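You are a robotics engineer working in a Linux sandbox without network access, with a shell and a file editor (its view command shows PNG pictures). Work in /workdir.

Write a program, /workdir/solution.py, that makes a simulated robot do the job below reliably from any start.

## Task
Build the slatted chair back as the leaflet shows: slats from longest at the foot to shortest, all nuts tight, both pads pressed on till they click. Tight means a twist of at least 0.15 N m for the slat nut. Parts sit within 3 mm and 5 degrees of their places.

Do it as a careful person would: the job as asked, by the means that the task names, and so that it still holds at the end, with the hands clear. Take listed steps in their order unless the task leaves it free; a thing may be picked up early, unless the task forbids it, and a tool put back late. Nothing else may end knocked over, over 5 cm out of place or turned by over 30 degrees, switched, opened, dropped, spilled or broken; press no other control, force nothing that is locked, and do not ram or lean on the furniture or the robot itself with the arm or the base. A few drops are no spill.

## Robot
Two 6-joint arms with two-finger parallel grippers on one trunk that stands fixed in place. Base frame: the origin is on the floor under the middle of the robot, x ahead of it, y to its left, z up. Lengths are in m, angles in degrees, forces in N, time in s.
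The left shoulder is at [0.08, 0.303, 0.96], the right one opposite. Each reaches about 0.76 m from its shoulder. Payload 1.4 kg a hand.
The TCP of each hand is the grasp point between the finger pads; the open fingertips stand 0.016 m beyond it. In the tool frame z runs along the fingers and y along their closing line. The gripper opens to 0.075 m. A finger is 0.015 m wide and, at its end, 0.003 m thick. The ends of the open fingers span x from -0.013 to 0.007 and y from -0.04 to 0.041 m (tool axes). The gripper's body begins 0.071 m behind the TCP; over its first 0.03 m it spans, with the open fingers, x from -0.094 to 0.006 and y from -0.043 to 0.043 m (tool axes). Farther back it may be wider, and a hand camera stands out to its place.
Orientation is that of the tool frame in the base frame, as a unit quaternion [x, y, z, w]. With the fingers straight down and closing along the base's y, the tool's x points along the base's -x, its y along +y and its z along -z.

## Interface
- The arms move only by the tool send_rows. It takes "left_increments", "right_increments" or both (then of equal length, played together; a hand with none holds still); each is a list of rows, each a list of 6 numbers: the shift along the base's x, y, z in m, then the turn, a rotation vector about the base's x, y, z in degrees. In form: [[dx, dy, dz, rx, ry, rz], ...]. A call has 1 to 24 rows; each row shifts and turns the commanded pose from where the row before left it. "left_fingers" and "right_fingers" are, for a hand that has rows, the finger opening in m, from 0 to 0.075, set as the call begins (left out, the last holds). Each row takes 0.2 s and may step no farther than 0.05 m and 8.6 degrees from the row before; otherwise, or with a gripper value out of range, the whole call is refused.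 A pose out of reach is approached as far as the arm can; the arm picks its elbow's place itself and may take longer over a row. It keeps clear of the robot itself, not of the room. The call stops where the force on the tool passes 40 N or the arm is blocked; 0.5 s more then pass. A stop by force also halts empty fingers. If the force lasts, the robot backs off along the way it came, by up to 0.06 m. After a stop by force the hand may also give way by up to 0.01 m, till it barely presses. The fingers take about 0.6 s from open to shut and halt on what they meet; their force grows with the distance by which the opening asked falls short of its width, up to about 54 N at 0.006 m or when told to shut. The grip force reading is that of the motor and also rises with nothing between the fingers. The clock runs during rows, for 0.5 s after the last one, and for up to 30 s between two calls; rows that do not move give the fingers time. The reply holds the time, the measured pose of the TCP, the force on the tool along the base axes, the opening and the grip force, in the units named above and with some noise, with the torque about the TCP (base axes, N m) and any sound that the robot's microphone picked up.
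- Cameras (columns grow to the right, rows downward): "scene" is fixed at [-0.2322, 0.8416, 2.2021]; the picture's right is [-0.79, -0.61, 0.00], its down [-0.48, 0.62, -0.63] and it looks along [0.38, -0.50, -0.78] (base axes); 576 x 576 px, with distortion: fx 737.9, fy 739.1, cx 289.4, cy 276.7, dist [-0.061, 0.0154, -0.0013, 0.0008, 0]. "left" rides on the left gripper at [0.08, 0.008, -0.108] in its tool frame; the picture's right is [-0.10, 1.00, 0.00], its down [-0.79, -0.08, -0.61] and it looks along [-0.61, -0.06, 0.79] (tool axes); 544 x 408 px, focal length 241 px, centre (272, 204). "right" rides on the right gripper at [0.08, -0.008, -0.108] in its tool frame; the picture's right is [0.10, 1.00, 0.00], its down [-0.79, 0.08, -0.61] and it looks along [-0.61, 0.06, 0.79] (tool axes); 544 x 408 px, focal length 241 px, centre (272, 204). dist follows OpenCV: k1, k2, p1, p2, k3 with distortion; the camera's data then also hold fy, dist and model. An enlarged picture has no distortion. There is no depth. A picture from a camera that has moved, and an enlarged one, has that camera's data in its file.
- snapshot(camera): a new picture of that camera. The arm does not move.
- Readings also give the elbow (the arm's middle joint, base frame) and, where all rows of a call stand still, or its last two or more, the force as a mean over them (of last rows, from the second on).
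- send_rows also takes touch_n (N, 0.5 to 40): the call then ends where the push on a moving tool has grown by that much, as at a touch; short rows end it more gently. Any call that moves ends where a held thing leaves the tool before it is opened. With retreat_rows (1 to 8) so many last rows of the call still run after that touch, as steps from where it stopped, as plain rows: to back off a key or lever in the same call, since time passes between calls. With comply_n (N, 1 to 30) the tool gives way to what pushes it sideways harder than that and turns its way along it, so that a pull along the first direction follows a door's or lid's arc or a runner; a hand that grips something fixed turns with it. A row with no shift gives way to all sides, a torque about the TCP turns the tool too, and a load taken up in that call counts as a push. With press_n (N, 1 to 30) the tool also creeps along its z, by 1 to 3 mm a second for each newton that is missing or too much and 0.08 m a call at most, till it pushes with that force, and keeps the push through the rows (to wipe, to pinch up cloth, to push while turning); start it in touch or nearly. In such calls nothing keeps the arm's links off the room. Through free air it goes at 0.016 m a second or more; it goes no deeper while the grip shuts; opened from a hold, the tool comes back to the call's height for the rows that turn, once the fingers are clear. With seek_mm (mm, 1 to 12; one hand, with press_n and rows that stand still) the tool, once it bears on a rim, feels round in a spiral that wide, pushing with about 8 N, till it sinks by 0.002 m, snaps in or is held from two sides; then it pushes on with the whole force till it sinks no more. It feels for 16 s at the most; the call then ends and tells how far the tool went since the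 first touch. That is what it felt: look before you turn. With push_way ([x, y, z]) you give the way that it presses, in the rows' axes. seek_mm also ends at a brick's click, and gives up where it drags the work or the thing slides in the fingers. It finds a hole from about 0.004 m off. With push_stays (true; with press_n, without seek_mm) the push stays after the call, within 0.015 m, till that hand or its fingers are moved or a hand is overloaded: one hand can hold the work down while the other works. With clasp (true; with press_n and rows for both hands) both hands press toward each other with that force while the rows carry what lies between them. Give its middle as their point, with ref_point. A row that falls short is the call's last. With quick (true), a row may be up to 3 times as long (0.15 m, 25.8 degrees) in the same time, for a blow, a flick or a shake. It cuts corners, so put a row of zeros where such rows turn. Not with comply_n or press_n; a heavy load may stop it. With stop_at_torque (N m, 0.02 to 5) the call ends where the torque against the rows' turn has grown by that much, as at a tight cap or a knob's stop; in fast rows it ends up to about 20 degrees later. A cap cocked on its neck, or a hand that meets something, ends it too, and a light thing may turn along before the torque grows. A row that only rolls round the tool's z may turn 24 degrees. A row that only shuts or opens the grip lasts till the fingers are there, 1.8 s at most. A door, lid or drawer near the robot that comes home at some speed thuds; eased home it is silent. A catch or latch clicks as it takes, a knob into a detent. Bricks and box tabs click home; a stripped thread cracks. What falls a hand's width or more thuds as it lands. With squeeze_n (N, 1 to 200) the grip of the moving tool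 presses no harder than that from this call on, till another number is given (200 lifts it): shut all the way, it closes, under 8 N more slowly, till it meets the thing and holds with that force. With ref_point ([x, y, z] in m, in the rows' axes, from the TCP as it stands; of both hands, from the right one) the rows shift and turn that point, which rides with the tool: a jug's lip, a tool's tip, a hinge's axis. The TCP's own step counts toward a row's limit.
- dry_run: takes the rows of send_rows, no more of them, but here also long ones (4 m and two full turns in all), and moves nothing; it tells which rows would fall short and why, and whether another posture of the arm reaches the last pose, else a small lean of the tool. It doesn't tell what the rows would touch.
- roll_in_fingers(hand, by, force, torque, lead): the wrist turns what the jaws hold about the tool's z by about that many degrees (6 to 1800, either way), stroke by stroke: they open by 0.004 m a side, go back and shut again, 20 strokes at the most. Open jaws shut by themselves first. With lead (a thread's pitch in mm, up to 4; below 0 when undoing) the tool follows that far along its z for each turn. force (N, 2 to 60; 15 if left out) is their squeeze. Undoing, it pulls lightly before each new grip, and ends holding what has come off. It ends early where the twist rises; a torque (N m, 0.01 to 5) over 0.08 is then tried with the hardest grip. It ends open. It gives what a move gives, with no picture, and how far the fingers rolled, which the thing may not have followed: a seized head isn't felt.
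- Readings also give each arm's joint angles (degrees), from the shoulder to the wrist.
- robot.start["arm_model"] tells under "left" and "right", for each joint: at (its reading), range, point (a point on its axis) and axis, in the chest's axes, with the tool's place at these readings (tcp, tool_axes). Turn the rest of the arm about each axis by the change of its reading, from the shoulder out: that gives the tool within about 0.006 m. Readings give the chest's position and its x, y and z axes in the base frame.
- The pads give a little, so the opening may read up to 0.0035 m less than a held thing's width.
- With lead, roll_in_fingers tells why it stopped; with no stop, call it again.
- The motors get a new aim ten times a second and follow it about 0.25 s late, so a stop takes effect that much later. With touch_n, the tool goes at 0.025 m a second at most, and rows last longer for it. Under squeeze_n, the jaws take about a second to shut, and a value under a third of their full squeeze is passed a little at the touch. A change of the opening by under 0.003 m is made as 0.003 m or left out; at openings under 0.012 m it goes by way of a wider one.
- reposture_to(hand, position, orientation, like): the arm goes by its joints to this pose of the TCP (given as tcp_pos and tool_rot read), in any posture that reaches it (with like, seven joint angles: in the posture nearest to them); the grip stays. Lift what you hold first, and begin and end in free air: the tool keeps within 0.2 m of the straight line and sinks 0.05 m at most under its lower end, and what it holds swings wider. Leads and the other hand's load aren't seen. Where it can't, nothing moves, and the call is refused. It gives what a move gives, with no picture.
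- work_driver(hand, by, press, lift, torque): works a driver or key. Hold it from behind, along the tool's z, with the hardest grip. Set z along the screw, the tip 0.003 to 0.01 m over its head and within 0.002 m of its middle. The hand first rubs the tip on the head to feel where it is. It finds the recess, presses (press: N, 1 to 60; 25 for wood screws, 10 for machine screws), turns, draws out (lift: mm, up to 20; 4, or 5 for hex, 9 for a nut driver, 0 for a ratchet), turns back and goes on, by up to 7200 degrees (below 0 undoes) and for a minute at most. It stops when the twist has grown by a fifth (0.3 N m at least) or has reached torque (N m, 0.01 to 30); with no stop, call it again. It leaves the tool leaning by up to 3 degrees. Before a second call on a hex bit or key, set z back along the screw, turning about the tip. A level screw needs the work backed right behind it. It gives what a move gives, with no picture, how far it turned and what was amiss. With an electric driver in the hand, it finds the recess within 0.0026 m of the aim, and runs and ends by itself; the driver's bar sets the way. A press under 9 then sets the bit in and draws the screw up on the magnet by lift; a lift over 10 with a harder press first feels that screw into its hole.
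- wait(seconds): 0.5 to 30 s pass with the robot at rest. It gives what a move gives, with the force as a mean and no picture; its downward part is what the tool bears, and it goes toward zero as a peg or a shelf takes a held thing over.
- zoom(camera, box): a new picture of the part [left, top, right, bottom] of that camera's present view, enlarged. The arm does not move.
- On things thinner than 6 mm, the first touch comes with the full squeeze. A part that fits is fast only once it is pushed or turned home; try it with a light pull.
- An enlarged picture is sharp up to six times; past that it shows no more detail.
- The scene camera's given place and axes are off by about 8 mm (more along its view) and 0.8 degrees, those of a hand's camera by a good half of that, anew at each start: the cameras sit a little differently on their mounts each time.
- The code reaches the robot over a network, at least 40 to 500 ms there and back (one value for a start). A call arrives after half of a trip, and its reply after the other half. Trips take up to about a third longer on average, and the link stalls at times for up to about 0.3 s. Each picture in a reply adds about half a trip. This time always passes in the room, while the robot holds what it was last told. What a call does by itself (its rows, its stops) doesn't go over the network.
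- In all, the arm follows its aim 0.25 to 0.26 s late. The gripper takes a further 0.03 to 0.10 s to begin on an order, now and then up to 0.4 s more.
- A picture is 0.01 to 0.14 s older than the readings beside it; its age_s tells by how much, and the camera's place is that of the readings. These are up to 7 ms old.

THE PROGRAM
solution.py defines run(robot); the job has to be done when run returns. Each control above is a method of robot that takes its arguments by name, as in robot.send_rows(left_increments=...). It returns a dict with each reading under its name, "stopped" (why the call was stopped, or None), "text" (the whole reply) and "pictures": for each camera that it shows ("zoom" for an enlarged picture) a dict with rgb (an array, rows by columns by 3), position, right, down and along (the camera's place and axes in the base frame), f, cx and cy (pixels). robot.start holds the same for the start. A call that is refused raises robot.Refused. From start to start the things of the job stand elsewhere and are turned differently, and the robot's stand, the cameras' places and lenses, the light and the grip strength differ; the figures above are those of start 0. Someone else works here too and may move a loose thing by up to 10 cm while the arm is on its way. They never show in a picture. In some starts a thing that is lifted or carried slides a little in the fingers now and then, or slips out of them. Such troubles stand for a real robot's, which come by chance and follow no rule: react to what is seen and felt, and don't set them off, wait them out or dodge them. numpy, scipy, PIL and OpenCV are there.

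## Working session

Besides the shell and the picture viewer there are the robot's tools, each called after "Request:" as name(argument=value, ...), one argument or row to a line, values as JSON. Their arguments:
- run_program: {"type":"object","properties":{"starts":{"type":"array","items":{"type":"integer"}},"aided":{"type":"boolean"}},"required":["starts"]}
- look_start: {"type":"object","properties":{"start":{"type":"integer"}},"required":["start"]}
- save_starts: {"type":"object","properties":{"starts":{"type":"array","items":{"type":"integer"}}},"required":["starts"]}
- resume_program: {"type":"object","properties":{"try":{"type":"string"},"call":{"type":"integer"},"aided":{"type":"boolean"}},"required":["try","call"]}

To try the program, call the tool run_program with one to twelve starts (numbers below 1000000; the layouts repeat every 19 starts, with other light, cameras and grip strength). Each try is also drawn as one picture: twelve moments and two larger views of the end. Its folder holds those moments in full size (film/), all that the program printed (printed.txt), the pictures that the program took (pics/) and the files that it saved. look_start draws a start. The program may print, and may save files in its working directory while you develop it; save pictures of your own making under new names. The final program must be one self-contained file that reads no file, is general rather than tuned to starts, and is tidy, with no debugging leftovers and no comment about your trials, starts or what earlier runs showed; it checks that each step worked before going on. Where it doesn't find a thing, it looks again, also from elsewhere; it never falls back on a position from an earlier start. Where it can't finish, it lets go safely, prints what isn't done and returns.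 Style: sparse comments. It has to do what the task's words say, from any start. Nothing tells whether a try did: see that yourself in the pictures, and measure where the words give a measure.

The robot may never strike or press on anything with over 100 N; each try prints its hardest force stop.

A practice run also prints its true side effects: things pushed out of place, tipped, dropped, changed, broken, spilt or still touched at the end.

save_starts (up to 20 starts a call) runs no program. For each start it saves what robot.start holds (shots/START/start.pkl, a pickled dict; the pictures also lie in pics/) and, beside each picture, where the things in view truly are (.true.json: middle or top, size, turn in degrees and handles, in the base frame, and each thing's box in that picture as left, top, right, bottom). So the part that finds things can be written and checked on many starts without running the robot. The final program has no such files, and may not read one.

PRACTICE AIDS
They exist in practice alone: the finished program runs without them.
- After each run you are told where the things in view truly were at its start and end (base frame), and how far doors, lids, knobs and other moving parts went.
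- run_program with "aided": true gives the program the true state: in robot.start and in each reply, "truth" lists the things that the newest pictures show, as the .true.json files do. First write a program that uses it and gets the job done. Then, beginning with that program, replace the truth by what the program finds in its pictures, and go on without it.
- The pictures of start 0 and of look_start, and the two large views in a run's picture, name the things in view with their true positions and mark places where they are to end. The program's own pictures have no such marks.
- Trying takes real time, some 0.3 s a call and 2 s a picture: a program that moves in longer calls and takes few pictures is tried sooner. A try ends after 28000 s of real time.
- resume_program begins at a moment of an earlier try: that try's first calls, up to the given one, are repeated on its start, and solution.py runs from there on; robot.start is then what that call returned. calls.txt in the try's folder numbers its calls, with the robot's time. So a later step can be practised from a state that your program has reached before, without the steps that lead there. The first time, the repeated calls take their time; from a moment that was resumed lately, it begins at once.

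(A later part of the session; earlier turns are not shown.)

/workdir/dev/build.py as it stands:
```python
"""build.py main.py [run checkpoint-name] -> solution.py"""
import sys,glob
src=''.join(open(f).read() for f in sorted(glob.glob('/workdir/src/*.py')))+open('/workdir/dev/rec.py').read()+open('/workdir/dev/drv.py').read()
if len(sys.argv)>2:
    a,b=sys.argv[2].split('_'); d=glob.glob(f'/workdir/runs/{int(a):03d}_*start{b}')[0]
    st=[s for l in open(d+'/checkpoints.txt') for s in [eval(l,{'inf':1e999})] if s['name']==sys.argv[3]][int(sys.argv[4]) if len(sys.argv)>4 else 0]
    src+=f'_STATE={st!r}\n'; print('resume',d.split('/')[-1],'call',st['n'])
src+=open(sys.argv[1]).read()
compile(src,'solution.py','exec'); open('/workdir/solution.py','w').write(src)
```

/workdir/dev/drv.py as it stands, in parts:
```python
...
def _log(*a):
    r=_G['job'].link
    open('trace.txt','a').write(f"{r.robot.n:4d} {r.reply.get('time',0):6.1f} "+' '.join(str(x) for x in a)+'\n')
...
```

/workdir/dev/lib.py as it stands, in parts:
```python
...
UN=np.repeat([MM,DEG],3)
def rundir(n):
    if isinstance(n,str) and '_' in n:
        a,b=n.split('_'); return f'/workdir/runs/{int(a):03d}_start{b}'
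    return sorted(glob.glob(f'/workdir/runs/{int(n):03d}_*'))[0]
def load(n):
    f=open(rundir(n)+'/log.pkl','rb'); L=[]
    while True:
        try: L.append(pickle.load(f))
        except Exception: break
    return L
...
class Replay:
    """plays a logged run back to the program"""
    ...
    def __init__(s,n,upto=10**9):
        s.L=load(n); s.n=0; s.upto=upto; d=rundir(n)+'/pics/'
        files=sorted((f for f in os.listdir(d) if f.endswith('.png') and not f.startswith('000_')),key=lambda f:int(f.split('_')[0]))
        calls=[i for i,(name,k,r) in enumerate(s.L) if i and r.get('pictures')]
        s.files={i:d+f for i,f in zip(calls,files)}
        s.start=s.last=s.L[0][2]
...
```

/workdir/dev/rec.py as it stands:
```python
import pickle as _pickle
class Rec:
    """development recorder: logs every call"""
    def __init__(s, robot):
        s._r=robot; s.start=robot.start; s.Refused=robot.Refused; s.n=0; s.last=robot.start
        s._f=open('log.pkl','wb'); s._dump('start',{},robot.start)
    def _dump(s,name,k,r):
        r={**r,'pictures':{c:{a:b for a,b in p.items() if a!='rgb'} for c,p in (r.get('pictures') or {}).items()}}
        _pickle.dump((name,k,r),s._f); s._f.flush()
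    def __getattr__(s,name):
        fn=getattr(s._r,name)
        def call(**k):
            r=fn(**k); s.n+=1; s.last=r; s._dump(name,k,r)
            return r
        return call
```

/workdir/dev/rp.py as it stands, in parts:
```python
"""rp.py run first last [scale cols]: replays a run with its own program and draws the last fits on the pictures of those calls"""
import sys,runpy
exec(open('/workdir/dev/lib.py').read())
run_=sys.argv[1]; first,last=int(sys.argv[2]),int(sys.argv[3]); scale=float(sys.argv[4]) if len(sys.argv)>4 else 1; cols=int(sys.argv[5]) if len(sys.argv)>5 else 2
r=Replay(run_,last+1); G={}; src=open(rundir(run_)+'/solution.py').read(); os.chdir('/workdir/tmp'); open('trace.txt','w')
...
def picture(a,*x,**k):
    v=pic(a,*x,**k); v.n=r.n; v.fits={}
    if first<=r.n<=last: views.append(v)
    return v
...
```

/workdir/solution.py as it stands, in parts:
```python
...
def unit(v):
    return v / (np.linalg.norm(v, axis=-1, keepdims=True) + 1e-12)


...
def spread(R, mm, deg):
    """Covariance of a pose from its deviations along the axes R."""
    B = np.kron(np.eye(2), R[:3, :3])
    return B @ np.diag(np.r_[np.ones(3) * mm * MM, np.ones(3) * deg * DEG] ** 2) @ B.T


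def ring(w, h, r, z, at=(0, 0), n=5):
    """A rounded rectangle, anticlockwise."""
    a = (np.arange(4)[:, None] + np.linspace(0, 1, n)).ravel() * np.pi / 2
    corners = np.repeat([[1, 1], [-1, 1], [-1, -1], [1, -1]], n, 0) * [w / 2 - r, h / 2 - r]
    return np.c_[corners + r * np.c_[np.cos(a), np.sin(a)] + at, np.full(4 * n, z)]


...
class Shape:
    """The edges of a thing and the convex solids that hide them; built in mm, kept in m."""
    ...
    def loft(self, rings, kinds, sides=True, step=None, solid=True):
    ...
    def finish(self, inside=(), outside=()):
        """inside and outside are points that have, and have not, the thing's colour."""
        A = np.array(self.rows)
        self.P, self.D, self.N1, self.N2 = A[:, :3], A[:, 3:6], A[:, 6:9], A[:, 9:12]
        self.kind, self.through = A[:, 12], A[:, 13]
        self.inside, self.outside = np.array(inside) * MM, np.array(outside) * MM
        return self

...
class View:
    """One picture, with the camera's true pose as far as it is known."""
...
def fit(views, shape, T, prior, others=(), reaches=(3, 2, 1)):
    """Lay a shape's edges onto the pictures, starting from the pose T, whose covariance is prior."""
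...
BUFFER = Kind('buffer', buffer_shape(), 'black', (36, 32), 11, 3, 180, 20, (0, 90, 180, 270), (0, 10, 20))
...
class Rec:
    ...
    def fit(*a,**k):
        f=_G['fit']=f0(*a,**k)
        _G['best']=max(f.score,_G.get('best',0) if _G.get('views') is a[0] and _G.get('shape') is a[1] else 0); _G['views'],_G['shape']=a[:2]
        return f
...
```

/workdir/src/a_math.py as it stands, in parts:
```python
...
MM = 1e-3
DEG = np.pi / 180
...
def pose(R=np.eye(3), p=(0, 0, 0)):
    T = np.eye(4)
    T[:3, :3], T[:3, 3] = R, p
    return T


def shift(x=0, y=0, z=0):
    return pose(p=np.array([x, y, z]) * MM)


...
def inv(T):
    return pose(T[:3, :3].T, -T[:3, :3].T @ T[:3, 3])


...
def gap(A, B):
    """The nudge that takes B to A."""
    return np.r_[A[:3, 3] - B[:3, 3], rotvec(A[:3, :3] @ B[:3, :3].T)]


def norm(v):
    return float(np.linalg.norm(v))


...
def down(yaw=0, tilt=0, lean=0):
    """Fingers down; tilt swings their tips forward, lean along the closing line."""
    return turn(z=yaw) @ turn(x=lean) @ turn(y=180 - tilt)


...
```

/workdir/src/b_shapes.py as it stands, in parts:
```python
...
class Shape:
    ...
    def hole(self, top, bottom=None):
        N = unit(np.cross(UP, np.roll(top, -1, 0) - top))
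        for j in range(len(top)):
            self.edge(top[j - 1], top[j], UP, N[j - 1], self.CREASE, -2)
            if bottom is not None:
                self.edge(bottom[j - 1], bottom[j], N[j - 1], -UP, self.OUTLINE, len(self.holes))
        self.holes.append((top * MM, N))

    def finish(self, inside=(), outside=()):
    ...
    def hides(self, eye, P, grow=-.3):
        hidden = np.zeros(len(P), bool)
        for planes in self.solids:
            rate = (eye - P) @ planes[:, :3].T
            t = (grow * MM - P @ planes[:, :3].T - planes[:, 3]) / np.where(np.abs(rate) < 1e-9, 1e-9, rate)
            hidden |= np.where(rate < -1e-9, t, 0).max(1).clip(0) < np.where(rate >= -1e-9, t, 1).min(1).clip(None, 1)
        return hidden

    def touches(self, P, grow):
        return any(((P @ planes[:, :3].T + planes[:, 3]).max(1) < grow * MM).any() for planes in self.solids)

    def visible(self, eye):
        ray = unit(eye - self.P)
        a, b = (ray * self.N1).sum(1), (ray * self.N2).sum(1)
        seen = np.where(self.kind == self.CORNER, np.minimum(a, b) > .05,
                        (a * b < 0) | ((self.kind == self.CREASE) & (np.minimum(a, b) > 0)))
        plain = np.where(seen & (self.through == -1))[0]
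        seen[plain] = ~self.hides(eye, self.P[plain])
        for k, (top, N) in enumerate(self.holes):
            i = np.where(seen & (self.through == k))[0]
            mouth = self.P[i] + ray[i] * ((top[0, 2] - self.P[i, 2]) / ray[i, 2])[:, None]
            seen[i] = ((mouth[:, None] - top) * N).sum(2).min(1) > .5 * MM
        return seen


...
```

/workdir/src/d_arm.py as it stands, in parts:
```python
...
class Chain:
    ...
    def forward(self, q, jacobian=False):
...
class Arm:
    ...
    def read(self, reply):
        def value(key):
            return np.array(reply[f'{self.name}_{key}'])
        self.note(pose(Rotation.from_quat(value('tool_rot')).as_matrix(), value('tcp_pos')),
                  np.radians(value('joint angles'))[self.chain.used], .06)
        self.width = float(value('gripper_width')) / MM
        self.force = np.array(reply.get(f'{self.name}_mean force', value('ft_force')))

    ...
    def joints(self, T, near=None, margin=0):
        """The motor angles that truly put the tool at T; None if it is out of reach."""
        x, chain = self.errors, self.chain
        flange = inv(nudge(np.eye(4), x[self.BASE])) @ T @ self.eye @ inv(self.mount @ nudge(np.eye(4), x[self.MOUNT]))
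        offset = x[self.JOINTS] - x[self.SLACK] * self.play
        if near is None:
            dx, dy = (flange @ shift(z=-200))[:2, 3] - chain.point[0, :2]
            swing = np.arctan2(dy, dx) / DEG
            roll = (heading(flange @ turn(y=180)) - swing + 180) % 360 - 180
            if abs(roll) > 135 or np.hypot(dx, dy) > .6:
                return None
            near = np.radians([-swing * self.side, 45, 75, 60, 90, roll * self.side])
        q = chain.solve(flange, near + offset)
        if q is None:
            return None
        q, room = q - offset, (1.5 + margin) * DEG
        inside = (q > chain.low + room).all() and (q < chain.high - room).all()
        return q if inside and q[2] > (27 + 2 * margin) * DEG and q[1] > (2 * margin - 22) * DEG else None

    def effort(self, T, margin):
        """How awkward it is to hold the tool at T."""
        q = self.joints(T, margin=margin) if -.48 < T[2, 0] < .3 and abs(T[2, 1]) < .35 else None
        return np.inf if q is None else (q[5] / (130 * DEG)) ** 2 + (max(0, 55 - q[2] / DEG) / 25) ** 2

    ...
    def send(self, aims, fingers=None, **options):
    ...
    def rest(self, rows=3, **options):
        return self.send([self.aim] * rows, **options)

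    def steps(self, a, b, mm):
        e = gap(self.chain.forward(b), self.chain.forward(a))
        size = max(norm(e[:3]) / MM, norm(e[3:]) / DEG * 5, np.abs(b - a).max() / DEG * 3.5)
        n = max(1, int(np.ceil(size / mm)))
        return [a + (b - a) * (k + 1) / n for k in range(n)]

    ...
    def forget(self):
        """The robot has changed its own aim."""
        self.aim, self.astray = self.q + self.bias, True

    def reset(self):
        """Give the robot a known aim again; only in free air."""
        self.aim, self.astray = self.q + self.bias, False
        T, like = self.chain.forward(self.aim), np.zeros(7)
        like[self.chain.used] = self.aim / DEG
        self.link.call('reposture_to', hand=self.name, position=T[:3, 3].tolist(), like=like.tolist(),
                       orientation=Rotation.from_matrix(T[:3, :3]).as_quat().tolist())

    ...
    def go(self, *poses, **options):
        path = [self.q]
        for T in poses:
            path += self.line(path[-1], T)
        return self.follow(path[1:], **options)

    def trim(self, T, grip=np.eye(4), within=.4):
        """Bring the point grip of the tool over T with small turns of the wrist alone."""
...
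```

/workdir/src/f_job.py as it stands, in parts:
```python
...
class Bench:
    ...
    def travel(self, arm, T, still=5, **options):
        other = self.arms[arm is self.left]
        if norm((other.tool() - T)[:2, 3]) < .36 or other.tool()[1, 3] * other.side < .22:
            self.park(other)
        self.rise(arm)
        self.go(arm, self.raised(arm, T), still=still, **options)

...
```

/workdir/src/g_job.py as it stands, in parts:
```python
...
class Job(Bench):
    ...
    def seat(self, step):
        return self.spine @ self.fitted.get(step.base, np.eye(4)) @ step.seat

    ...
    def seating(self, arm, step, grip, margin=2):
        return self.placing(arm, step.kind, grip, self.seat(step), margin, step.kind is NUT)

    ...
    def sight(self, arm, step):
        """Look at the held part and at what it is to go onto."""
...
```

```bash
cd /workdir && python3 - <<'E'
p='src/b_shapes.py'; s=open(p).read()
s=s.replace("        self.holes.append((top * MM, N))\n","        if bottom is not None:\n            self.holes.append((top * MM, N, bottom[0, 2] * MM))\n")
s=s.replace('''.min(1).clip(None, 1)
        return hidden
''','''.min(1).clip(None, 1)
        for hole in self.holes:
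            hidden &= ~(self.through_hole(hole, eye, P, grow / 2) & self.through_hole(hole, eye, P, grow / 2, True))
        return hidden

    @staticmethod
    def through_hole(hole, eye, P, margin, lower=False):
        """Whether the rays from P to the eye pass the hole's upper or lower mouth."""
        top, N, bottom = hole
        rise = np.maximum((bottom if lower else top[0, 2]) - P[:, 2:], 0)
        mouth = P + (eye - P) * rise / (eye - P)[:, 2:]
        return ((mouth[:, None] - top) * N).sum(2).min(1) > margin * MM
''')
a=s.index("        for k, (top, N) in enumerate(self.holes):"); b=s.index("        return seen\n")
s=s[:a]+'''        for k, hole in enumerate(self.holes):
            i = np.where(seen & (self.through == k))[0]
            seen[i] = self.through_hole(hole, eye, self.P[i], .5)
'''+s[b:]
open(p,'w').write(s)
p='src/d_arm.py'; s=open(p).read()
a=s.index("        q, room = q - offset"); b=s.index("    def effort(")
s=s[:a]+'''        q -= offset
        x, y, z = (chain.forward(q) @ shift(-38, 0, -86))[:3, 3]
        from_trunk = norm(np.maximum([x - .11, abs(y) - .41, z - .865], 0)) / MM
        low, high = np.maximum(chain.low / DEG + 1.5, [-90, -24, 27, -90, 0, -180]), np.minimum(chain.high / DEG - 1.5, 154)
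        room = np.minimum(q / DEG - low, high - q / DEG) / [1, 1, 2, 1, 1, 1]
        return q if room.min() > margin and from_trunk > 130 + 2 * margin else None

'''+s[b:]
open(p,'w').write(s)
E
cat > dev/e9.py <<'E'
def _extra(r): return [l for l in r['text'].split('\n') if not l.startswith(('left','right_','chest','time','right joints'))]
@_guard
def run(job):
    step=job.steps[len(job.fitted)]; arm=next(a for a in job.arms if a.held); rng=np.random.default_rng(1)
    spin=inv(job.seat(step))@job.seating(arm,step,arm.grip,0)[1]
    place=lambda h: shift(z=h)@job.seat(step)@spin
    tool=lambda h: place(h)@inv(arm.grip)
    job.travel(arm,tool(0)); job.sight(arm,step)
    for k in range(16):
        d=shift(*rng.uniform(-1,1,2)*(.7 if k<10 else 2.5))
        arm.go(tool(step.travel+9),free=False)
        if arm.astray: arm.reset()
        job.go(arm,d@tool(step.travel+2.5),speed=4,still=4)
        if k<10:
            arm.trim(d@place(0),arm.grip,.6)
            arm.go(shift(z=-2.5-5)@arm.tool(),speed=2,free=False)
            job.sight(arm,step)
            _log('RESULT land',gap(arm.tool()@arm.grip,place(step.travel))/_UN,arm.force)
        else:
            job.sight(arm,step); _log('RESULT seek from',gap(arm.tool()@arm.grip,place(step.travel))/_UN)
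            arm.rest(2,press_n=8,seek_mm=4,push_way=[0,0,-1]); _log('RESULT',_extra(job.link.reply)); arm.forget()
            job.sight(arm,step)
            _log('RESULT seek to  ',gap(arm.tool()@arm.grip,place(step.travel))/_UN,arm.force)
            arm.go(shift(z=20)@arm.tool(),free=False)
E
python3 dev/build.py dev/e9.py 13_12 "insert buffer 2"
```

```text
resume 013_start12 call 104
```

Request:
resume_program(
  try="013_start12",
  call=104,
  aided=true,
)

```text
start 12: the program ran to its end; ended at 445 s after 121 calls; force stops 0; side effects: back buffer3 is still touched; picture: runs/015_start12/film.png
truly, at the start (base frame, m): backrest spine middle [0.395, -0.072, 0.764], turned -90.0 degrees; rubber buffer middle [0.312, -0.371, 0.746], turned 12.0 degrees; extra long slat middle [0.395, 0.163, 0.778], turned -90.0 degrees; rubber buffer middle [0.346, -0.312, 0.746], turned 100.0 degrees; long slat middle [0.395, 0.373, 0.774], turned -90.0 degrees; rubber buffer middle [0.352, -0.433, 0.752], turned 17.0 degrees; medium slat middle [0.395, 0.303, 0.772], turned -90.0 degrees; rubber buffer middle [0.395, -0.503, 0.755], turned -90.0 degrees; short slat middle [0.395, 0.233, 0.769], turned -90.0 degrees; slat nut middle [0.458, -0.311, 0.762], turned -90.0 degrees; slat nut middle [0.458, -0.375, 0.762], turned -90.0 degrees; slat nut middle [0.458, -0.439, 0.762], turned -90.0 degrees; slat nut middle [0.458, -0.503, 0.762], turned -90.0 degrees; lumbar pad middle [0.532, -0.347, 0.763], turned 0.0 degrees; lumbar pad middle [0.532, -0.467, 0.763], turned 0.0 degrees; slat board middle [0.395, 0.268, 0.753], turned -90.0 degrees
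truly, at the end (base frame, m): backrest spine middle [0.337, -0.073, 0.764], turned -91.0 degrees; rubber buffer middle [0.312, -0.371, 0.746], turned 12.0 degrees; extra long slat middle [0.395, 0.163, 0.778], turned -90.0 degrees; rubber buffer middle [0.338, 0.015, 0.762], turned 89.0 degrees; long slat middle [0.395, 0.373, 0.774], turned -90.0 degrees; rubber buffer middle [0.352, -0.433, 0.752], turned 17.0 degrees; medium slat middle [0.395, 0.303, 0.772], turned -90.0 degrees; rubber buffer middle [0.333, -0.072, 0.785], turned 89.0 degrees; short slat middle [0.395, 0.233, 0.769], turned -90.0 degrees; slat nut middle [0.458, -0.311, 0.762], turned -90.0 degrees; slat nut middle [0.458, -0.375, 0.762], turned -90.0 degrees; slat nut middle [0.458, -0.439, 0.762], turned -90.0 degrees; lumbar pad middle [0.532, -0.347, 0.763], turned 0.0 degrees; lumbar pad middle [0.532, -0.467, 0.763], turned 0.0 degrees; slat board middle [0.395, 0.268, 0.753], turned -90.0 degrees; backrest leaflet middle [0.686, -0.071, 0.873], turned -90.0 degrees
```

```bash
cd /workdir && ls runs | tail -1; grep "RESULT\|TROUB\|Error\|trim to" runs/015*/trace.txt | cut -c1-260; grep "spine change" runs/015*/trace.txt | tail -13 | cut -c1-100
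```

```text
015_start12
   7  216.9 trim to   [ 0.45  0.32 22.93  0.18 -0.43  0.16]
  10  219.1 RESULT land [ 0.63  0.13 -2.41  0.54 -0.57  0.31] [ 0.24 -0.27  0.85]
  12  223.2 trim to   [ 0.36 -0.13 22.34  0.28 -0.34 -0.45]
  15  225.4 RESULT land [-0.79  0.1  -2.38  0.3  -0.4  -0.64] [ 0.27 -0.08  3.77]
  17  229.4 trim to   [ 0.54  0.07 21.63 -0.03 -0.08 -0.12]
  20  231.7 RESULT land [-0.41  0.05 -2.28  0.11 -0.06  0.08] [0.12 0.47 4.68]
  28  243.1 trim to   [ 2.62  1.37 17.73  0.38 -0.98  0.31]
  31  245.4 RESULT land [ 2.58  1.04 -2.18  0.8  -1.52  0.23] [-0.15  0.54  7.01]
  35  251.7 trim to   [-0.13 -0.27 22.26 -0.25 -0.05  0.11]
  38  253.7 RESULT land [ 0.08 -0.94 -2.35 -0.53  0.17  0.38] [-0.39  0.53  4.12]
  44  262.6 trim to   [-0.    0.04 18.56  0.03 -0.29 -0.18]
  47  264.9 RESULT land [-0.38 -0.57 -2.25  0.08 -0.23 -0.44] [-0.47  0.42  5.72]
  49  268.9 trim to   [ 0.53 -0.01 21.39 -0.05 -0.1  -0.19]
  52  271.1 RESULT land [ 0.54  0.21 -2.33  0.05 -0.24  0.06] [-0.67 -0.33  4.41]
  54  275.2 trim to   [ 0.33 -0.1  21.25 -0.18 -0.03  0.1 ]
  57  277.4 RESULT land [-0.62 -1.14 -2.13 -0.43  0.15  0.04] [-0.23  0.37  5.12]
  59  281.5 trim to   [ 0.23  0.08 20.13 -0.16  0.18  0.01]
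  62  283.7 RESULT land [-1.5  -0.44 -2.23 -0.07  0.2  -0.06] [-0.99 -0.12  5.24]
  65  289.1 trim to   [ 0.11  0.18 19.96  0.13 -0.12  0.18]
  68  291.4 RESULT land [-1.67 -1.72 -2.34  0.27 -0.07  0.23] [-1.54 -0.65  4.38]
  72  295.4 RESULT seek from [-0.15 -0.58  3.86 -0.15  0.06  0.22]
  73  314.1 RESULT ['the right tool went since the first touch: [0.0004, 0.0003, 0.0003]']
  75  314.1 RESULT seek to   [ 2.41  0.96 -2.13 -0.54 -1.79 -0.37] [-1.18 -0.05  8.48]
  81  320.6 RESULT seek from [-0.65 -0.17  0.13  0.18  0.77  0.01]
  82  338.8 RESULT ['the right tool went since the first touch: [0.0004, 0.0003, 0.0001]']
  84  338.8 RESULT seek to   [-0.42 -1.07 -1.92 -1.78 -0.57 -0.27] [-0.91 -0.05  8.62]
  90  345.4 RESULT seek from [1.07 2.67 0.99 0.29 0.3  0.26]
  91  364.8 RESULT ['the right tool went since the first touch: [0.0, 0.0002, 0.0002]']
  93  364.8 RESULT seek to   [ -0.93   1.1  -19.22  -0.88   4.13   1.47] [-2.54 -0.04  8.01]
  99  372.1 RESULT seek from [ -0.41   0.76 -15.22   1.15   1.17  -0.74]
 100  391.4 RESULT ['the right tool went since the first touch: [-0.0001, 0.0, -0.0042]']
 102  391.4 RESULT seek to   [ -0.29   0.82 -19.52   0.77   0.36  -0.64] [-1.83  0.08  7.92]
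 108  398.1 RESULT seek from [-2.93 -3.44  0.16 -0.85 -1.97 -1.  ]
 109  417.4 RESULT ['the right tool went since the first touch: [0.0004, 0.0004, 0.0002]']
 111  417.4 RESULT seek to   [ 2.7   1.73 -0.01 -1.61 -4.1  -0.64] [-1.09  0.15  8.17]
 117  424.1 RESULT seek from [-0.92 -4.66 -0.36 -0.35  0.48 -0.27]
 118  442.7 RESULT ['the right tool went since the first touch: [0.0004, 0.0004, 0.0002]']
 120  442.7 RESULT seek to   [-0.2  -5.01 -0.58 -1.13 -1.95  0.21] [-0.7   0.28  8.24]
  68  291.4 spine change [-0.1   0.05 -0.02 -0.04  0.04 -0.09] score 0.70 n 318
  72  295.4 spine change [ 0.22 -0.29  0.18  0.15  0.06 -0.13] score 0.70 n 377
  75  314.1 spine change [ 0.26 -0.18 -0.61 -0.07  0.01 -0.07] score 0.72 n 338
  81  320.6 spine change [-1.34  0.4   0.92 -0.19  0.05  0.45] score 0.70 n 359
  84  338.8 spine change [ 1.05  0.12 -0.79  0.28 -0.06 -0.31] score 0.71 n 337
  90  345.4 spine change [-0.6  -0.94  0.82 -0.19  0.03 -0.15] score 0.70 n 365
  93  364.8 spine change [ 1.79 -0.34 -0.95 -0.14 -0.14  0.16] score 0.74 n 328
  99  372.1 spine change [-1.93 -0.18  3.11 -0.06  0.02  0.2 ] score 0.75 n 352
 102  391.4 spine change [ 1.22  0.32 -2.43  0.17 -0.03 -0.15] score 0.74 n 340
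 108  398.1 spine change [-0.29  0.12  1.47  0.13  0.1  -0.04] score 0.72 n 312
 111  417.4 spine change [ 0.92 -0.7  -2.11  0.08  0.05 -0.28] score 0.68 n 309
 117  424.1 spine change [-0.92  0.27  2.23 -0.1  -0.08  0.15] score 0.71 n 334
 120  442.7 spine change [ 0.55  0.23 -2.19  0.09  0.18 -0.02] score 0.72 n 353
```

```bash
cd /workdir && grep "grip change" runs/015*/trace.txt | cut -c1-90 | tail -24 && python3 - <<'E'
s=open('dev/rp.py').read()
s=s.replace("run_=sys.argv[1]; first,last=int(sys.argv[2]),int(sys.argv[3]); scale=float(sys.argv[4]) if len(sys.argv)>4 else 1; cols=int(sys.argv[5]) if len(sys.argv)>5 else 2",
"run_=sys.argv[1]; want=[k for part in sys.argv[2].split(',') for k in range(int(part.split('-')[0]),int(part.split('-')[-1])+1)]; last=max(want); scale=float(sys.argv[3]) if len(sys.argv)>3 else 1; cols=int(sys.argv[4]) if len(sys.argv)>4 else 2")
s=s.replace("if first<=r.n<=last","if r.n in want").replace("rp.py run first last [scale cols]","rp.py run calls(1-3,7) [scale cols]")
open('dev/rp.py','w').write(s)
E
ls runs/015_start12/pics | head -5; python3 dev/rp.py 15_12 20,52,93,111 1.3 2
```

```text
   4  211.6 grip change [ 0.31 -0.06 -0.53  0.67  0.02  0.18] score 0.82
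  10  219.1 grip change [-0.08  0.04  0.2  -0.07  0.2  -0.21] score 0.80
  15  225.4 grip change [ 0.06 -0.   -0.04 -0.05 -0.04  0.08] score 0.81
  20  231.7 grip change [-0.01  0.01 -0.   -0.06  0.02 -0.01] score 0.81
  31  245.4 grip change [-0.09 -0.07  0.07  0.41 -0.17  0.24] score 0.79
  38  253.7 grip change [ 0.09  0.09 -0.07 -0.31  0.15 -0.3 ] score 0.82
  47  264.9 grip change [ 0.04 -0.   -0.05 -0.1   0.06 -0.01] score 0.83
  52  271.1 grip change [-0.09  0.01  0.11  0.11 -0.1  -0.01] score 0.81
  57  277.4 grip change [ 0.07 -0.01 -0.11 -0.05  0.03 -0.04] score 0.83
  62  283.7 grip change [-0.04  0.    0.03  0.06 -0.05  0.07] score 0.83
  68  291.4 grip change [-0.04 -0.01 -0.02 -0.01 -0.18  0.03] score 0.83
  72  295.4 grip change [-0.    0.01  0.05 -0.02 -0.01  0.03] score 0.82
  75  314.1 grip change [-0.07 -0.1   0.03  0.35 -0.13  0.31] score 0.80
  81  320.6 grip change [ 0.03  0.09 -0.06 -0.45  0.   -0.37] score 0.82
  84  338.8 grip change [ 0.11 -0.02 -0.1  -0.01  0.32 -0.01] score 0.82
  90  345.4 grip change [-0.13  0.05  0.12 -0.01 -0.3   0.16] score 0.82
  93  364.8 grip change [ 0.8   0.77 -1.12 -2.73 -0.82 -2.49] score 0.72
  99  372.1 grip change [ 0.17 -0.41 -0.35  0.45  0.02  0.94] score 0.75
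 102  391.4 grip change [ 0.01 -0.07  0.09 -0.2   0.39 -0.  ] score 0.77
 108  398.1 grip change [-0.03 -0.34 -0.    2.07 -0.07  1.02] score 0.83
 111  417.4 grip change [ 0.1   0.01 -0.17 -0.2   0.73  0.06] score 0.81
 117  424.1 grip change [ 0.01  0.01 -0.18  0.03 -0.02  0.14] score 0.82
 120  442.7 grip change [-0.03  0.01  0.02  0.11  0.02  0.  ] score 0.80
129_zoom.json
129_zoom.png
133_right.json
133_right.png
134_zoom.json
FAILED Trouble('the buffer is not to be seen in the right hand')
```

View /workdir/tmp/a.png

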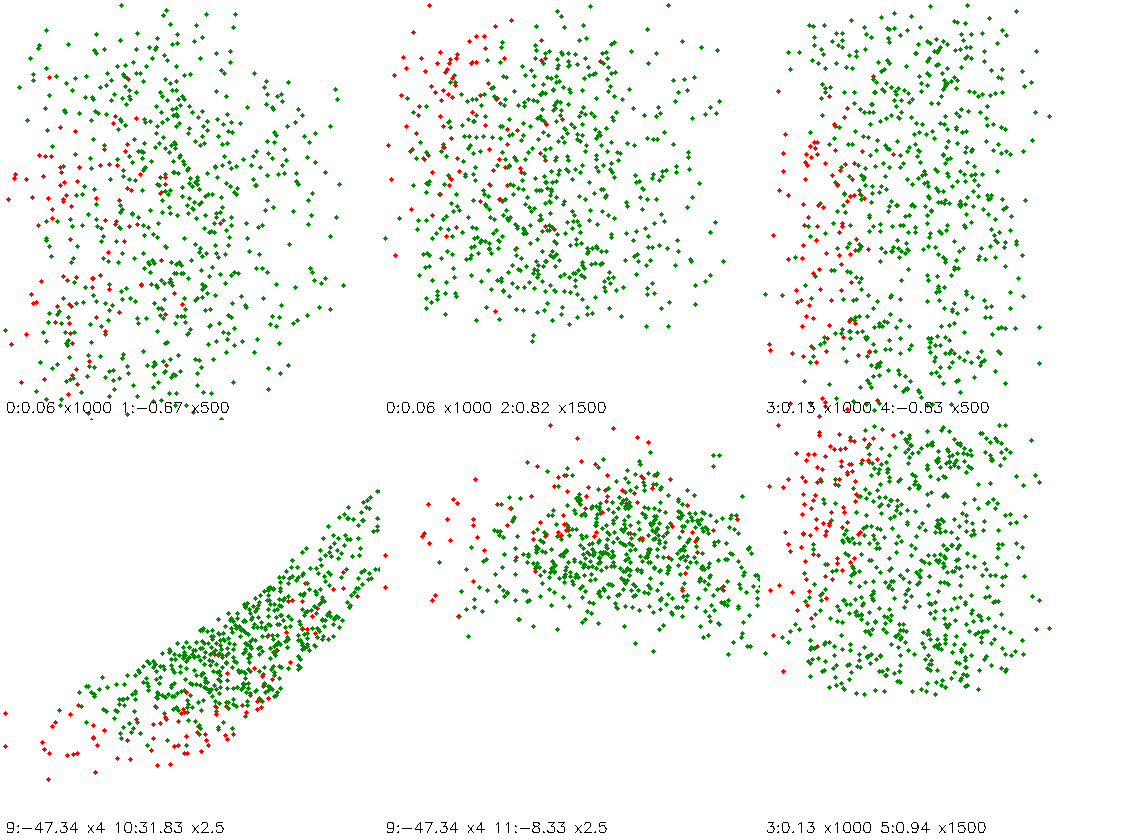

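```bash
cd /workdir && sed -i 's/s.files={i:d+f for i,f in zip(calls,files)}/s.files={i:d+f for i,f in zip(calls,files[len(files)-len(calls):])}/' dev/lib.py && python3 dev/rp.py 15_12 20,52,93,111 1.3 2
```

```text
log ends
```

View /workdir/tmp/a.png

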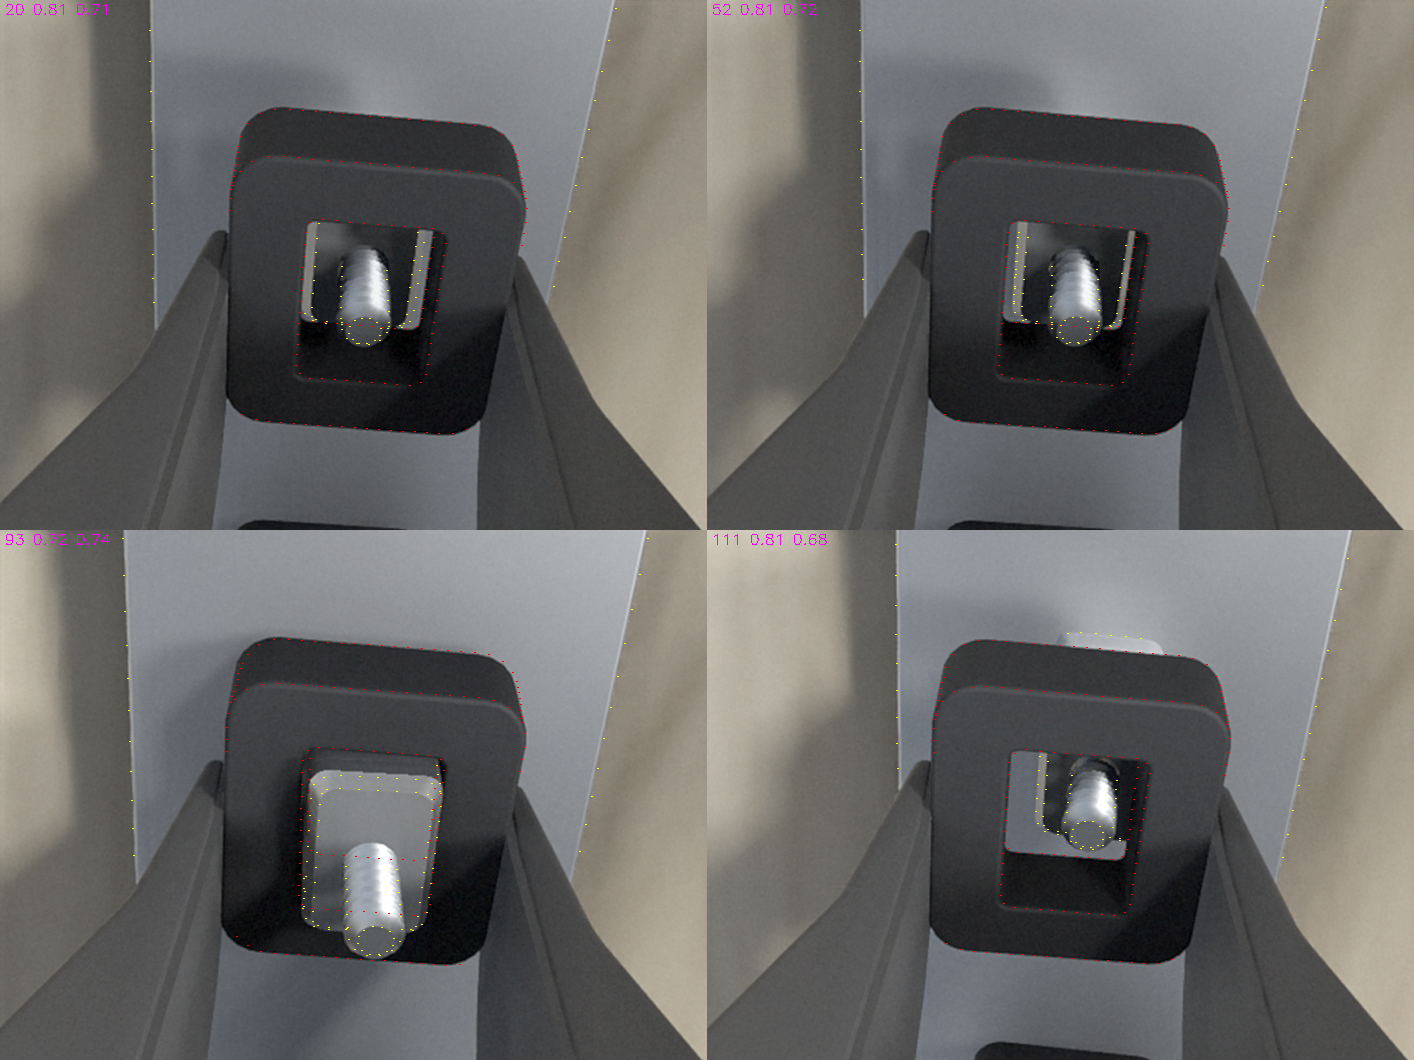

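```bash
cd /workdir
cat > dev/e10.py <<'E'
@_guard
def run(job):
    arm=job.right; rng=np.random.default_rng(2)
    job.go(arm,pose(p=[.33,-.12,.86])@down(0),still=5)
    for j,amps in ((3,(1.0,1.3,1.6,1.9,2.3)),(4,(.8,1.1,1.4,1.8)),(2,(1.0,1.4,1.8))):
        for A in amps:
            out=[]
            for s in (1,1,1,1,-1,-1,-1,-1):
                c=arm.q+arm.bias; d=np.eye(6)[j]*A*s*DEG; q0=arm.q
                arm.send([c+d,c]); out.append((arm.q-q0)[j]/DEG)
                if s==1 and len(out)==2: other=(arm.q-q0)/DEG
            _log('RESULT',j,A,np.array(out),other)
    _log('RESULT bias',arm.bias/DEG,arm.lag/DEG)
E
python3 dev/build.py dev/e10.py 13_12 "insert buffer 2"
```

```text
resume 013_start12 call 104
```

Request:
resume_program(
  try="013_start12",
  call=104,
  aided=true,
)

```text
start 12: the program ran to its end; ended at 307 s after 97 calls; force stops 0; side effects: back buffer3 is still touched; picture: runs/016_start12/film.png
truly, at the start (base frame, m): backrest spine middle [0.395, -0.072, 0.764], turned -90.0 degrees; rubber buffer middle [0.312, -0.371, 0.746], turned 12.0 degrees; extra long slat middle [0.395, 0.163, 0.778], turned -90.0 degrees; rubber buffer middle [0.346, -0.312, 0.746], turned 100.0 degrees; long slat middle [0.395, 0.373, 0.774], turned -90.0 degrees; rubber buffer middle [0.352, -0.433, 0.752], turned 17.0 degrees; medium slat middle [0.395, 0.303, 0.772], turned -90.0 degrees; rubber buffer middle [0.395, -0.503, 0.755], turned -90.0 degrees; short slat middle [0.395, 0.233, 0.769], turned -90.0 degrees; slat nut middle [0.458, -0.311, 0.762], turned -90.0 degrees; slat nut middle [0.458, -0.375, 0.762], turned -90.0 degrees; slat nut middle [0.458, -0.439, 0.762], turned -90.0 degrees; slat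 nut middle [0.458, -0.503, 0.762], turned -90.0 degrees; lumbar pad middle [0.532, -0.347, 0.763], turned 0.0 degrees; lumbar pad middle [0.532, -0.467, 0.763], turned 0.0 degrees; slat board middle [0.395, 0.268, 0.753], turned -90.0 degrees
truly, at the end (base frame, m): backrest spine middle [0.336, -0.072, 0.764], turned -91.0 degrees; rubber buffer middle [0.312, -0.371, 0.746], turned 12.0 degrees; extra long slat middle [0.395, 0.163, 0.778], turned -90.0 degrees; rubber buffer middle [0.337, 0.016, 0.762], turned 89.0 degrees; long slat middle [0.395, 0.373, 0.774], turned -90.0 degrees; rubber buffer middle [0.352, -0.433, 0.752], turned 17.0 degrees; medium slat middle [0.395, 0.303, 0.772], turned -90.0 degrees; rubber buffer middle [0.349, -0.118, 0.838], turned 1.0 degrees; short slat middle [0.395, 0.233, 0.769], turned -90.0 degrees; slat nut middle [0.458, -0.311, 0.762], turned -90.0 degrees; slat nut middle [0.458, -0.375, 0.762], turned -90.0 degrees; slat nut middle [0.458, -0.439, 0.762], turned -90.0 degrees; slat nut middle [0.458, -0.503, 0.762], turned -90.0 degrees; lumbar pad middle [0.532, -0.347, 0.763], turned 0.0 degrees; lumbar pad middle [0.532, -0.467, 0.763], turned 0.0 degrees; backrest leaflet middle [0.686, -0.071, 0.873], turned -90.0 degrees
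```

```bash
cd /workdir && grep "RESULT\|TROUB\|Error" runs/016*/trace.txt | cut -c1-200; python3 - <<'E'
import cv2,glob,numpy as np
f=sorted(glob.glob('/workdir/runs/013_start12/pics/*_zoom.png'))
print([x.split('/')[-1] for x in f])
ims=[cv2.imread(f[k]) for k in (3,9)]
ims=[(255*(i/255)**.6).astype(np.uint8)[40:370,110:440] for i in ims]
cv2.imwrite('/workdir/tmp/a.png',cv2.resize(np.hstack(ims),None,fx=2.2,fy=2.2,interpolation=cv2.INTER_CUBIC))
E
```

```text
   9  216.9 RESULT 3 1.0 [-0.04 -0.    0.04 -0.02 -0.28 -0.12 -0.05 -0.11] [ 0.1   0.01 -0.01 -0.    0.01  0.03]
  17  225.1 RESULT 3 1.3 [ 0.17  0.28  0.26  0.25  0.01 -0.13 -0.12 -0.25] [ 0.04  0.03 -0.02  0.28  0.05 -0.05]
  25  233.4 RESULT 3 1.6 [ 0.24  0.25  0.21  0.13 -0.43 -0.23 -0.1  -0.17] [-0.01  0.05  0.02  0.25  0.05 -0.01]
  33  241.6 RESULT 3 1.9 [ 0.62  0.19  0.25  0.41 -0.47 -0.45 -0.36 -0.44] [ 0.02 -0.02 -0.01  0.19  0.02  0.01]
  41  249.7 RESULT 3 2.3 [ 0.53  0.51  0.6   0.73 -0.51 -0.63 -0.79 -0.7 ] [ 0.01 -0.   -0.06  0.51 -0.03  0.01]
  49  257.9 RESULT 4 0.8 [ 0.05 -0.   -0.09  0.   -0.   -0.   -0.   -0.01] [ 0.01 -0.01 -0.01  0.01 -0.    0.01]
  57  266.0 RESULT 4 1.1 [ 0.18  0.18  0.19  0.05 -0.05 -0.13 -0.1  -0.04] [-0.01 -0.01  0.02 -0.04  0.18  0.06]
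  65  274.2 RESULT 4 1.4 [ 0.22  0.11  0.29  0.24 -0.24 -0.1  -0.17 -0.13] [-0.06 -0.06  0.01  0.02  0.11 -0.01]
  73  282.3 RESULT 4 1.8 [ 0.53  0.2   0.21  0.44 -0.48 -0.24 -0.35 -0.19] [ 0.01  0.02 -0.04  0.05  0.2  -0.06]
  81  290.6 RESULT 2 1.0 [ 0.    0.32  0.18  0.   -0.02  0.02 -0.04 -0.03] [-0.03 -0.06  0.32 -0.08  0.03 -0.02]
  89  298.7 RESULT 2 1.4 [ 0.04  0.05  0.01 -0.   -0.49 -0.25 -0.09 -0.31] [-0.02  0.07  0.05 -0.02  0.03 -0.01]
  97  306.9 RESULT 2 1.8 [ 0.56  0.69  0.76  0.66 -0.55  0.01 -0.11 -0.12] [ 0.03  0.01  0.69  0.02 -0.03  0.09]
  97  306.9 RESULT bias [ 0.08  0.36 -0.19 -0.36 -0.    0.06] [0.11 0.82 0.64 0.73 0.5  0.44]
['033_zoom.png', '068_zoom.png', '087_zoom.png', '090_zoom.png', '097_zoom.png', '100_zoom.png', '105_zoom.png', '114_zoom.png', '117_zoom.png', '118_zoom.png', '122_zoom.png', '128_zoom.png', '133_zoom.png', '137_zoom.png', '145_zoom.png', '157_zoom.png', '168_zoom.png', '177_zoom.png']
```

View /workdir/tmp/a.png

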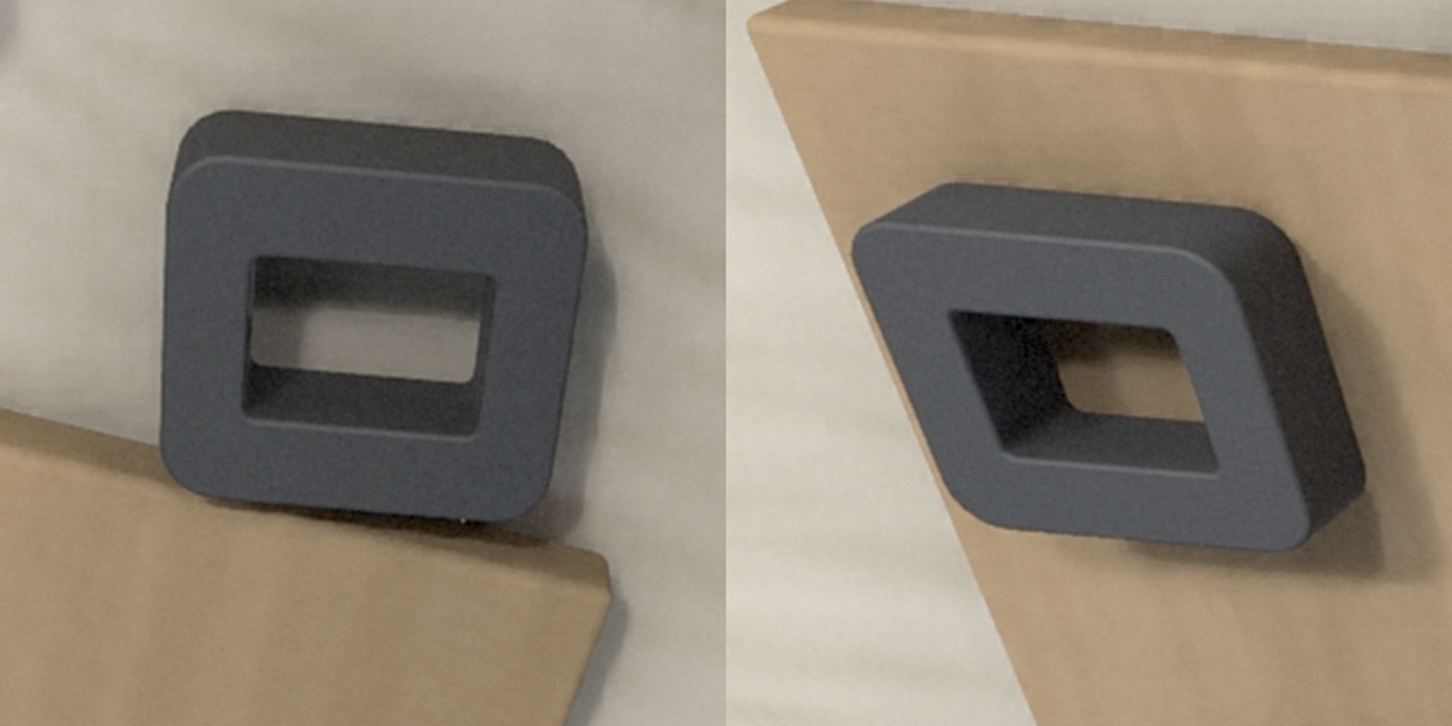

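```bash
cd /workdir && cat >> dev/lib.py <<'E'
def collect(run,names,upto=10**9):
    """replays a run with its own program; returns (call, method, job state, args) snapshots taken after the named Job methods"""
    import copy
    r=Replay(run,upto); G={}; src=open(rundir(run)+'/solution.py').read(); cwd=os.getcwd(); os.chdir('/workdir/tmp'); open('trace.txt','w'); out=[]
    exec(compile(src,'program.py','exec'),G)
    def hook(name):
        fn=getattr(G['Job'],name)
        def w(j,*a,**k):
            o=fn(j,*a,**k); arm=a[0] if a and hasattr(a[0],'tool') else None
            out.append(dict(n=r.n,name=name,args=a,spine=j.spine,table=j.table,tool=arm and arm.tool(),grip=arm and arm.grip,held=arm and arm.held and arm.held.name,fitted={s.name:T for s,T in j.fitted.items()}))
            return o
        setattr(G['Job'],name,w)
    for n in names: hook(n)
    try: G['run'](r)
    except End: pass
    os.chdir(cwd)
    def conv(v):
        u=View.__new__(View); u.__dict__.update({k:x for k,x in vars(v).items() if k!='colour'}); return u
    for o in out: o['views']=[conv(v) for a in o['args'] if isinstance(a,list) for v in a]; del o['args']
    return out
E
cat > tmp/t7.py <<'E'
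exec(open('dev/lib.py').read())
S=collect('15_12',['see_spine']); pickle.dump([{**s,'views':[vars(v) for v in s['views']]} for s in S if s['n'] in(10,20,47,52,62,111,120)],open('tmp/s15.pkl','wb'))
E
python3 tmp/t7.py; cat > tmp/t8.py <<'E'
exec(open('dev/lib.py').read())
S=pickle.load(open('tmp/s15.pkl','rb'))
for s in S:
    for k,d in enumerate(s['views']): s['views'][k]=v=View.__new__(View); v.__dict__.update(d)
def bev(b=.5,L=36,W=32,H=12,r=5,hl=21.4,hw=15.4,crease=False):
    s=Shape(1.5); k=s.CREASE if crease else s.OUTLINE
    s.loft([ring(L-2*i,W-2*i,r-i,z) for i,z in((b,0),(0,b),(0,H-b),(b,H))],[s.OUTLINE,s.OUTLINE,k,k])
    s.hole(ring(hl,hw,1,H-b,n=2),ring(hl,hw,1,b,n=2))
    return s.finish()
for name,sh in (('old',BUFFER.shape),('bev',bev()),('bevc',bev(crease=True))):
  for use in (slice(0,2),slice(1,2)):
    print(name,use)
    for s in S[1::2]+S[-2:-1]:
        T=s['tool']@s['grip']; ray=unit(T[:3,3]-s['views'][0].T[:3,3]); out=[]
        for d in(-3,0,3):
            f=fit(s['views'][use],sh,pose(p=ray*d*MM)@T,spread(s['tool'],np.array([4,.8,4]),np.array([2,8,1.5])),(),(4,2.5,1.5,1))
            out+=[(inv(s['spine'])@f.T)[2,3]/MM-35.2]
        print('  ',s['n'],np.array(out),'%.2f'%f.score,gap(inv(s['tool'])@f.T,np.eye(4))[:3]/MM,'sd',np.sqrt(np.diag(np.linalg.inv(f.information)))/UN)
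E
python3 tmp/t8.py
```

```text
old slice(0, 2, None)
   20 [-2.26 -2.28 -2.31] 0.81 [ 1.58  0.24 21.54] sd [0.08 0.19 0.27 0.29 0.4  0.28]
   52 [-2.31 -2.33 -2.36] 0.81 [ 1.53  0.26 21.59] sd [0.08 0.19 0.27 0.29 0.41 0.28]
   111 [ 0.02 -0.   -0.02] 0.81 [ 2.52  0.26 19.99] sd [0.08 0.18 0.27 0.28 0.43 0.29]
   111 [ 0.02 -0.   -0.02] 0.81 [ 2.52  0.26 19.99] sd [0.08 0.18 0.27 0.28 0.43 0.29]
old slice(1, 2, None)
   20 [-1.89 -1.92 -1.95] 0.84 [ 1.79  0.18 21.19] sd [0.09 0.23 0.32 0.34 0.47 0.33]
   52 [-1.93 -1.96 -1.99] 0.83 [ 1.74  0.18 21.23] sd [0.09 0.23 0.32 0.34 0.47 0.34]
   111 [0.45 0.42 0.39] 0.85 [ 2.76  0.17 19.6 ] sd [0.09 0.21 0.32 0.33 0.49 0.33]
   111 [0.45 0.42 0.39] 0.85 [ 2.76  0.17 19.6 ] sd [0.09 0.21 0.32 0.33 0.49 0.33]
bev slice(0, 2, None)
   20 [-1.14 -1.16 -1.19] 0.81 [ 2.4   0.09 20.43] sd [0.08 0.21 0.3  0.42 0.45 0.31]
   52 [-1.23 -1.25 -1.26] 0.80 [ 2.32  0.12 20.51] sd [0.08 0.21 0.3  0.42 0.46 0.32]
   111 [1.19 1.17 1.14] 0.81 [ 3.4   0.15 18.87] sd [0.08 0.19 0.29 0.39 0.48 0.32]
   111 [1.19 1.17 1.14] 0.81 [ 3.4   0.15 18.87] sd [0.08 0.19 0.29 0.39 0.48 0.32]
bev slice(1, 2, None)
   20 [-0.81 -0.85 -0.88] 0.82 [ 2.58  0.05 20.13] sd [0.1  0.25 0.35 0.49 0.53 0.37]
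   52 [-0.89 -0.92 -0.96] 0.82 [ 2.5   0.05 20.21] sd [0.1  0.25 0.35 0.49 0.53 0.37]
   111 [1.55 1.52 1.48] 0.85 [ 3.6   0.08 18.55] sd [0.09 0.23 0.35 0.46 0.54 0.37]
   111 [1.55 1.52 1.48] 0.85 [ 3.6   0.08 18.55] sd [0.09 0.23 0.35 0.46 0.54 0.37]
bevc slice(0, 2, None)
   20 [-0.97 -1.   -1.02] 0.80 [ 2.46  0.09 20.27] sd [0.08 0.19 0.25 0.26 0.38 0.27]
   52 [-1.03 -1.05 -1.06] 0.79 [ 2.4   0.13 20.32] sd [0.08 0.19 0.26 0.26 0.38 0.27]
   111 [1.36 1.32 1.32] 0.80 [ 3.51  0.17 18.7 ] sd [0.08 0.17 0.25 0.25 0.4  0.27]
   111 [1.36 1.32 1.32] 0.80 [ 3.51  0.17 18.7 ] sd [0.08 0.17 0.25 0.25 0.4  0.27]
bevc slice(1, 2, None)
   20 [-0.59 -0.63 -0.66] 0.82 [ 2.69  0.04 19.91] sd [0.09 0.22 0.3  0.31 0.44 0.31]
   52 [-0.62 -0.65 -0.68] 0.83 [ 2.65  0.05 19.93] sd [0.09 0.22 0.3  0.31 0.43 0.31]
   111 [1.75 1.72 1.7 ] 0.84 [ 3.73  0.08 18.34] sd [0.09 0.21 0.3  0.29 0.45 0.31]
   111 [1.75 1.72 1.7 ] 0.84 [ 3.73  0.08 18.34] sd [0.09 0.21 0.3  0.29 0.45 0.31]
```

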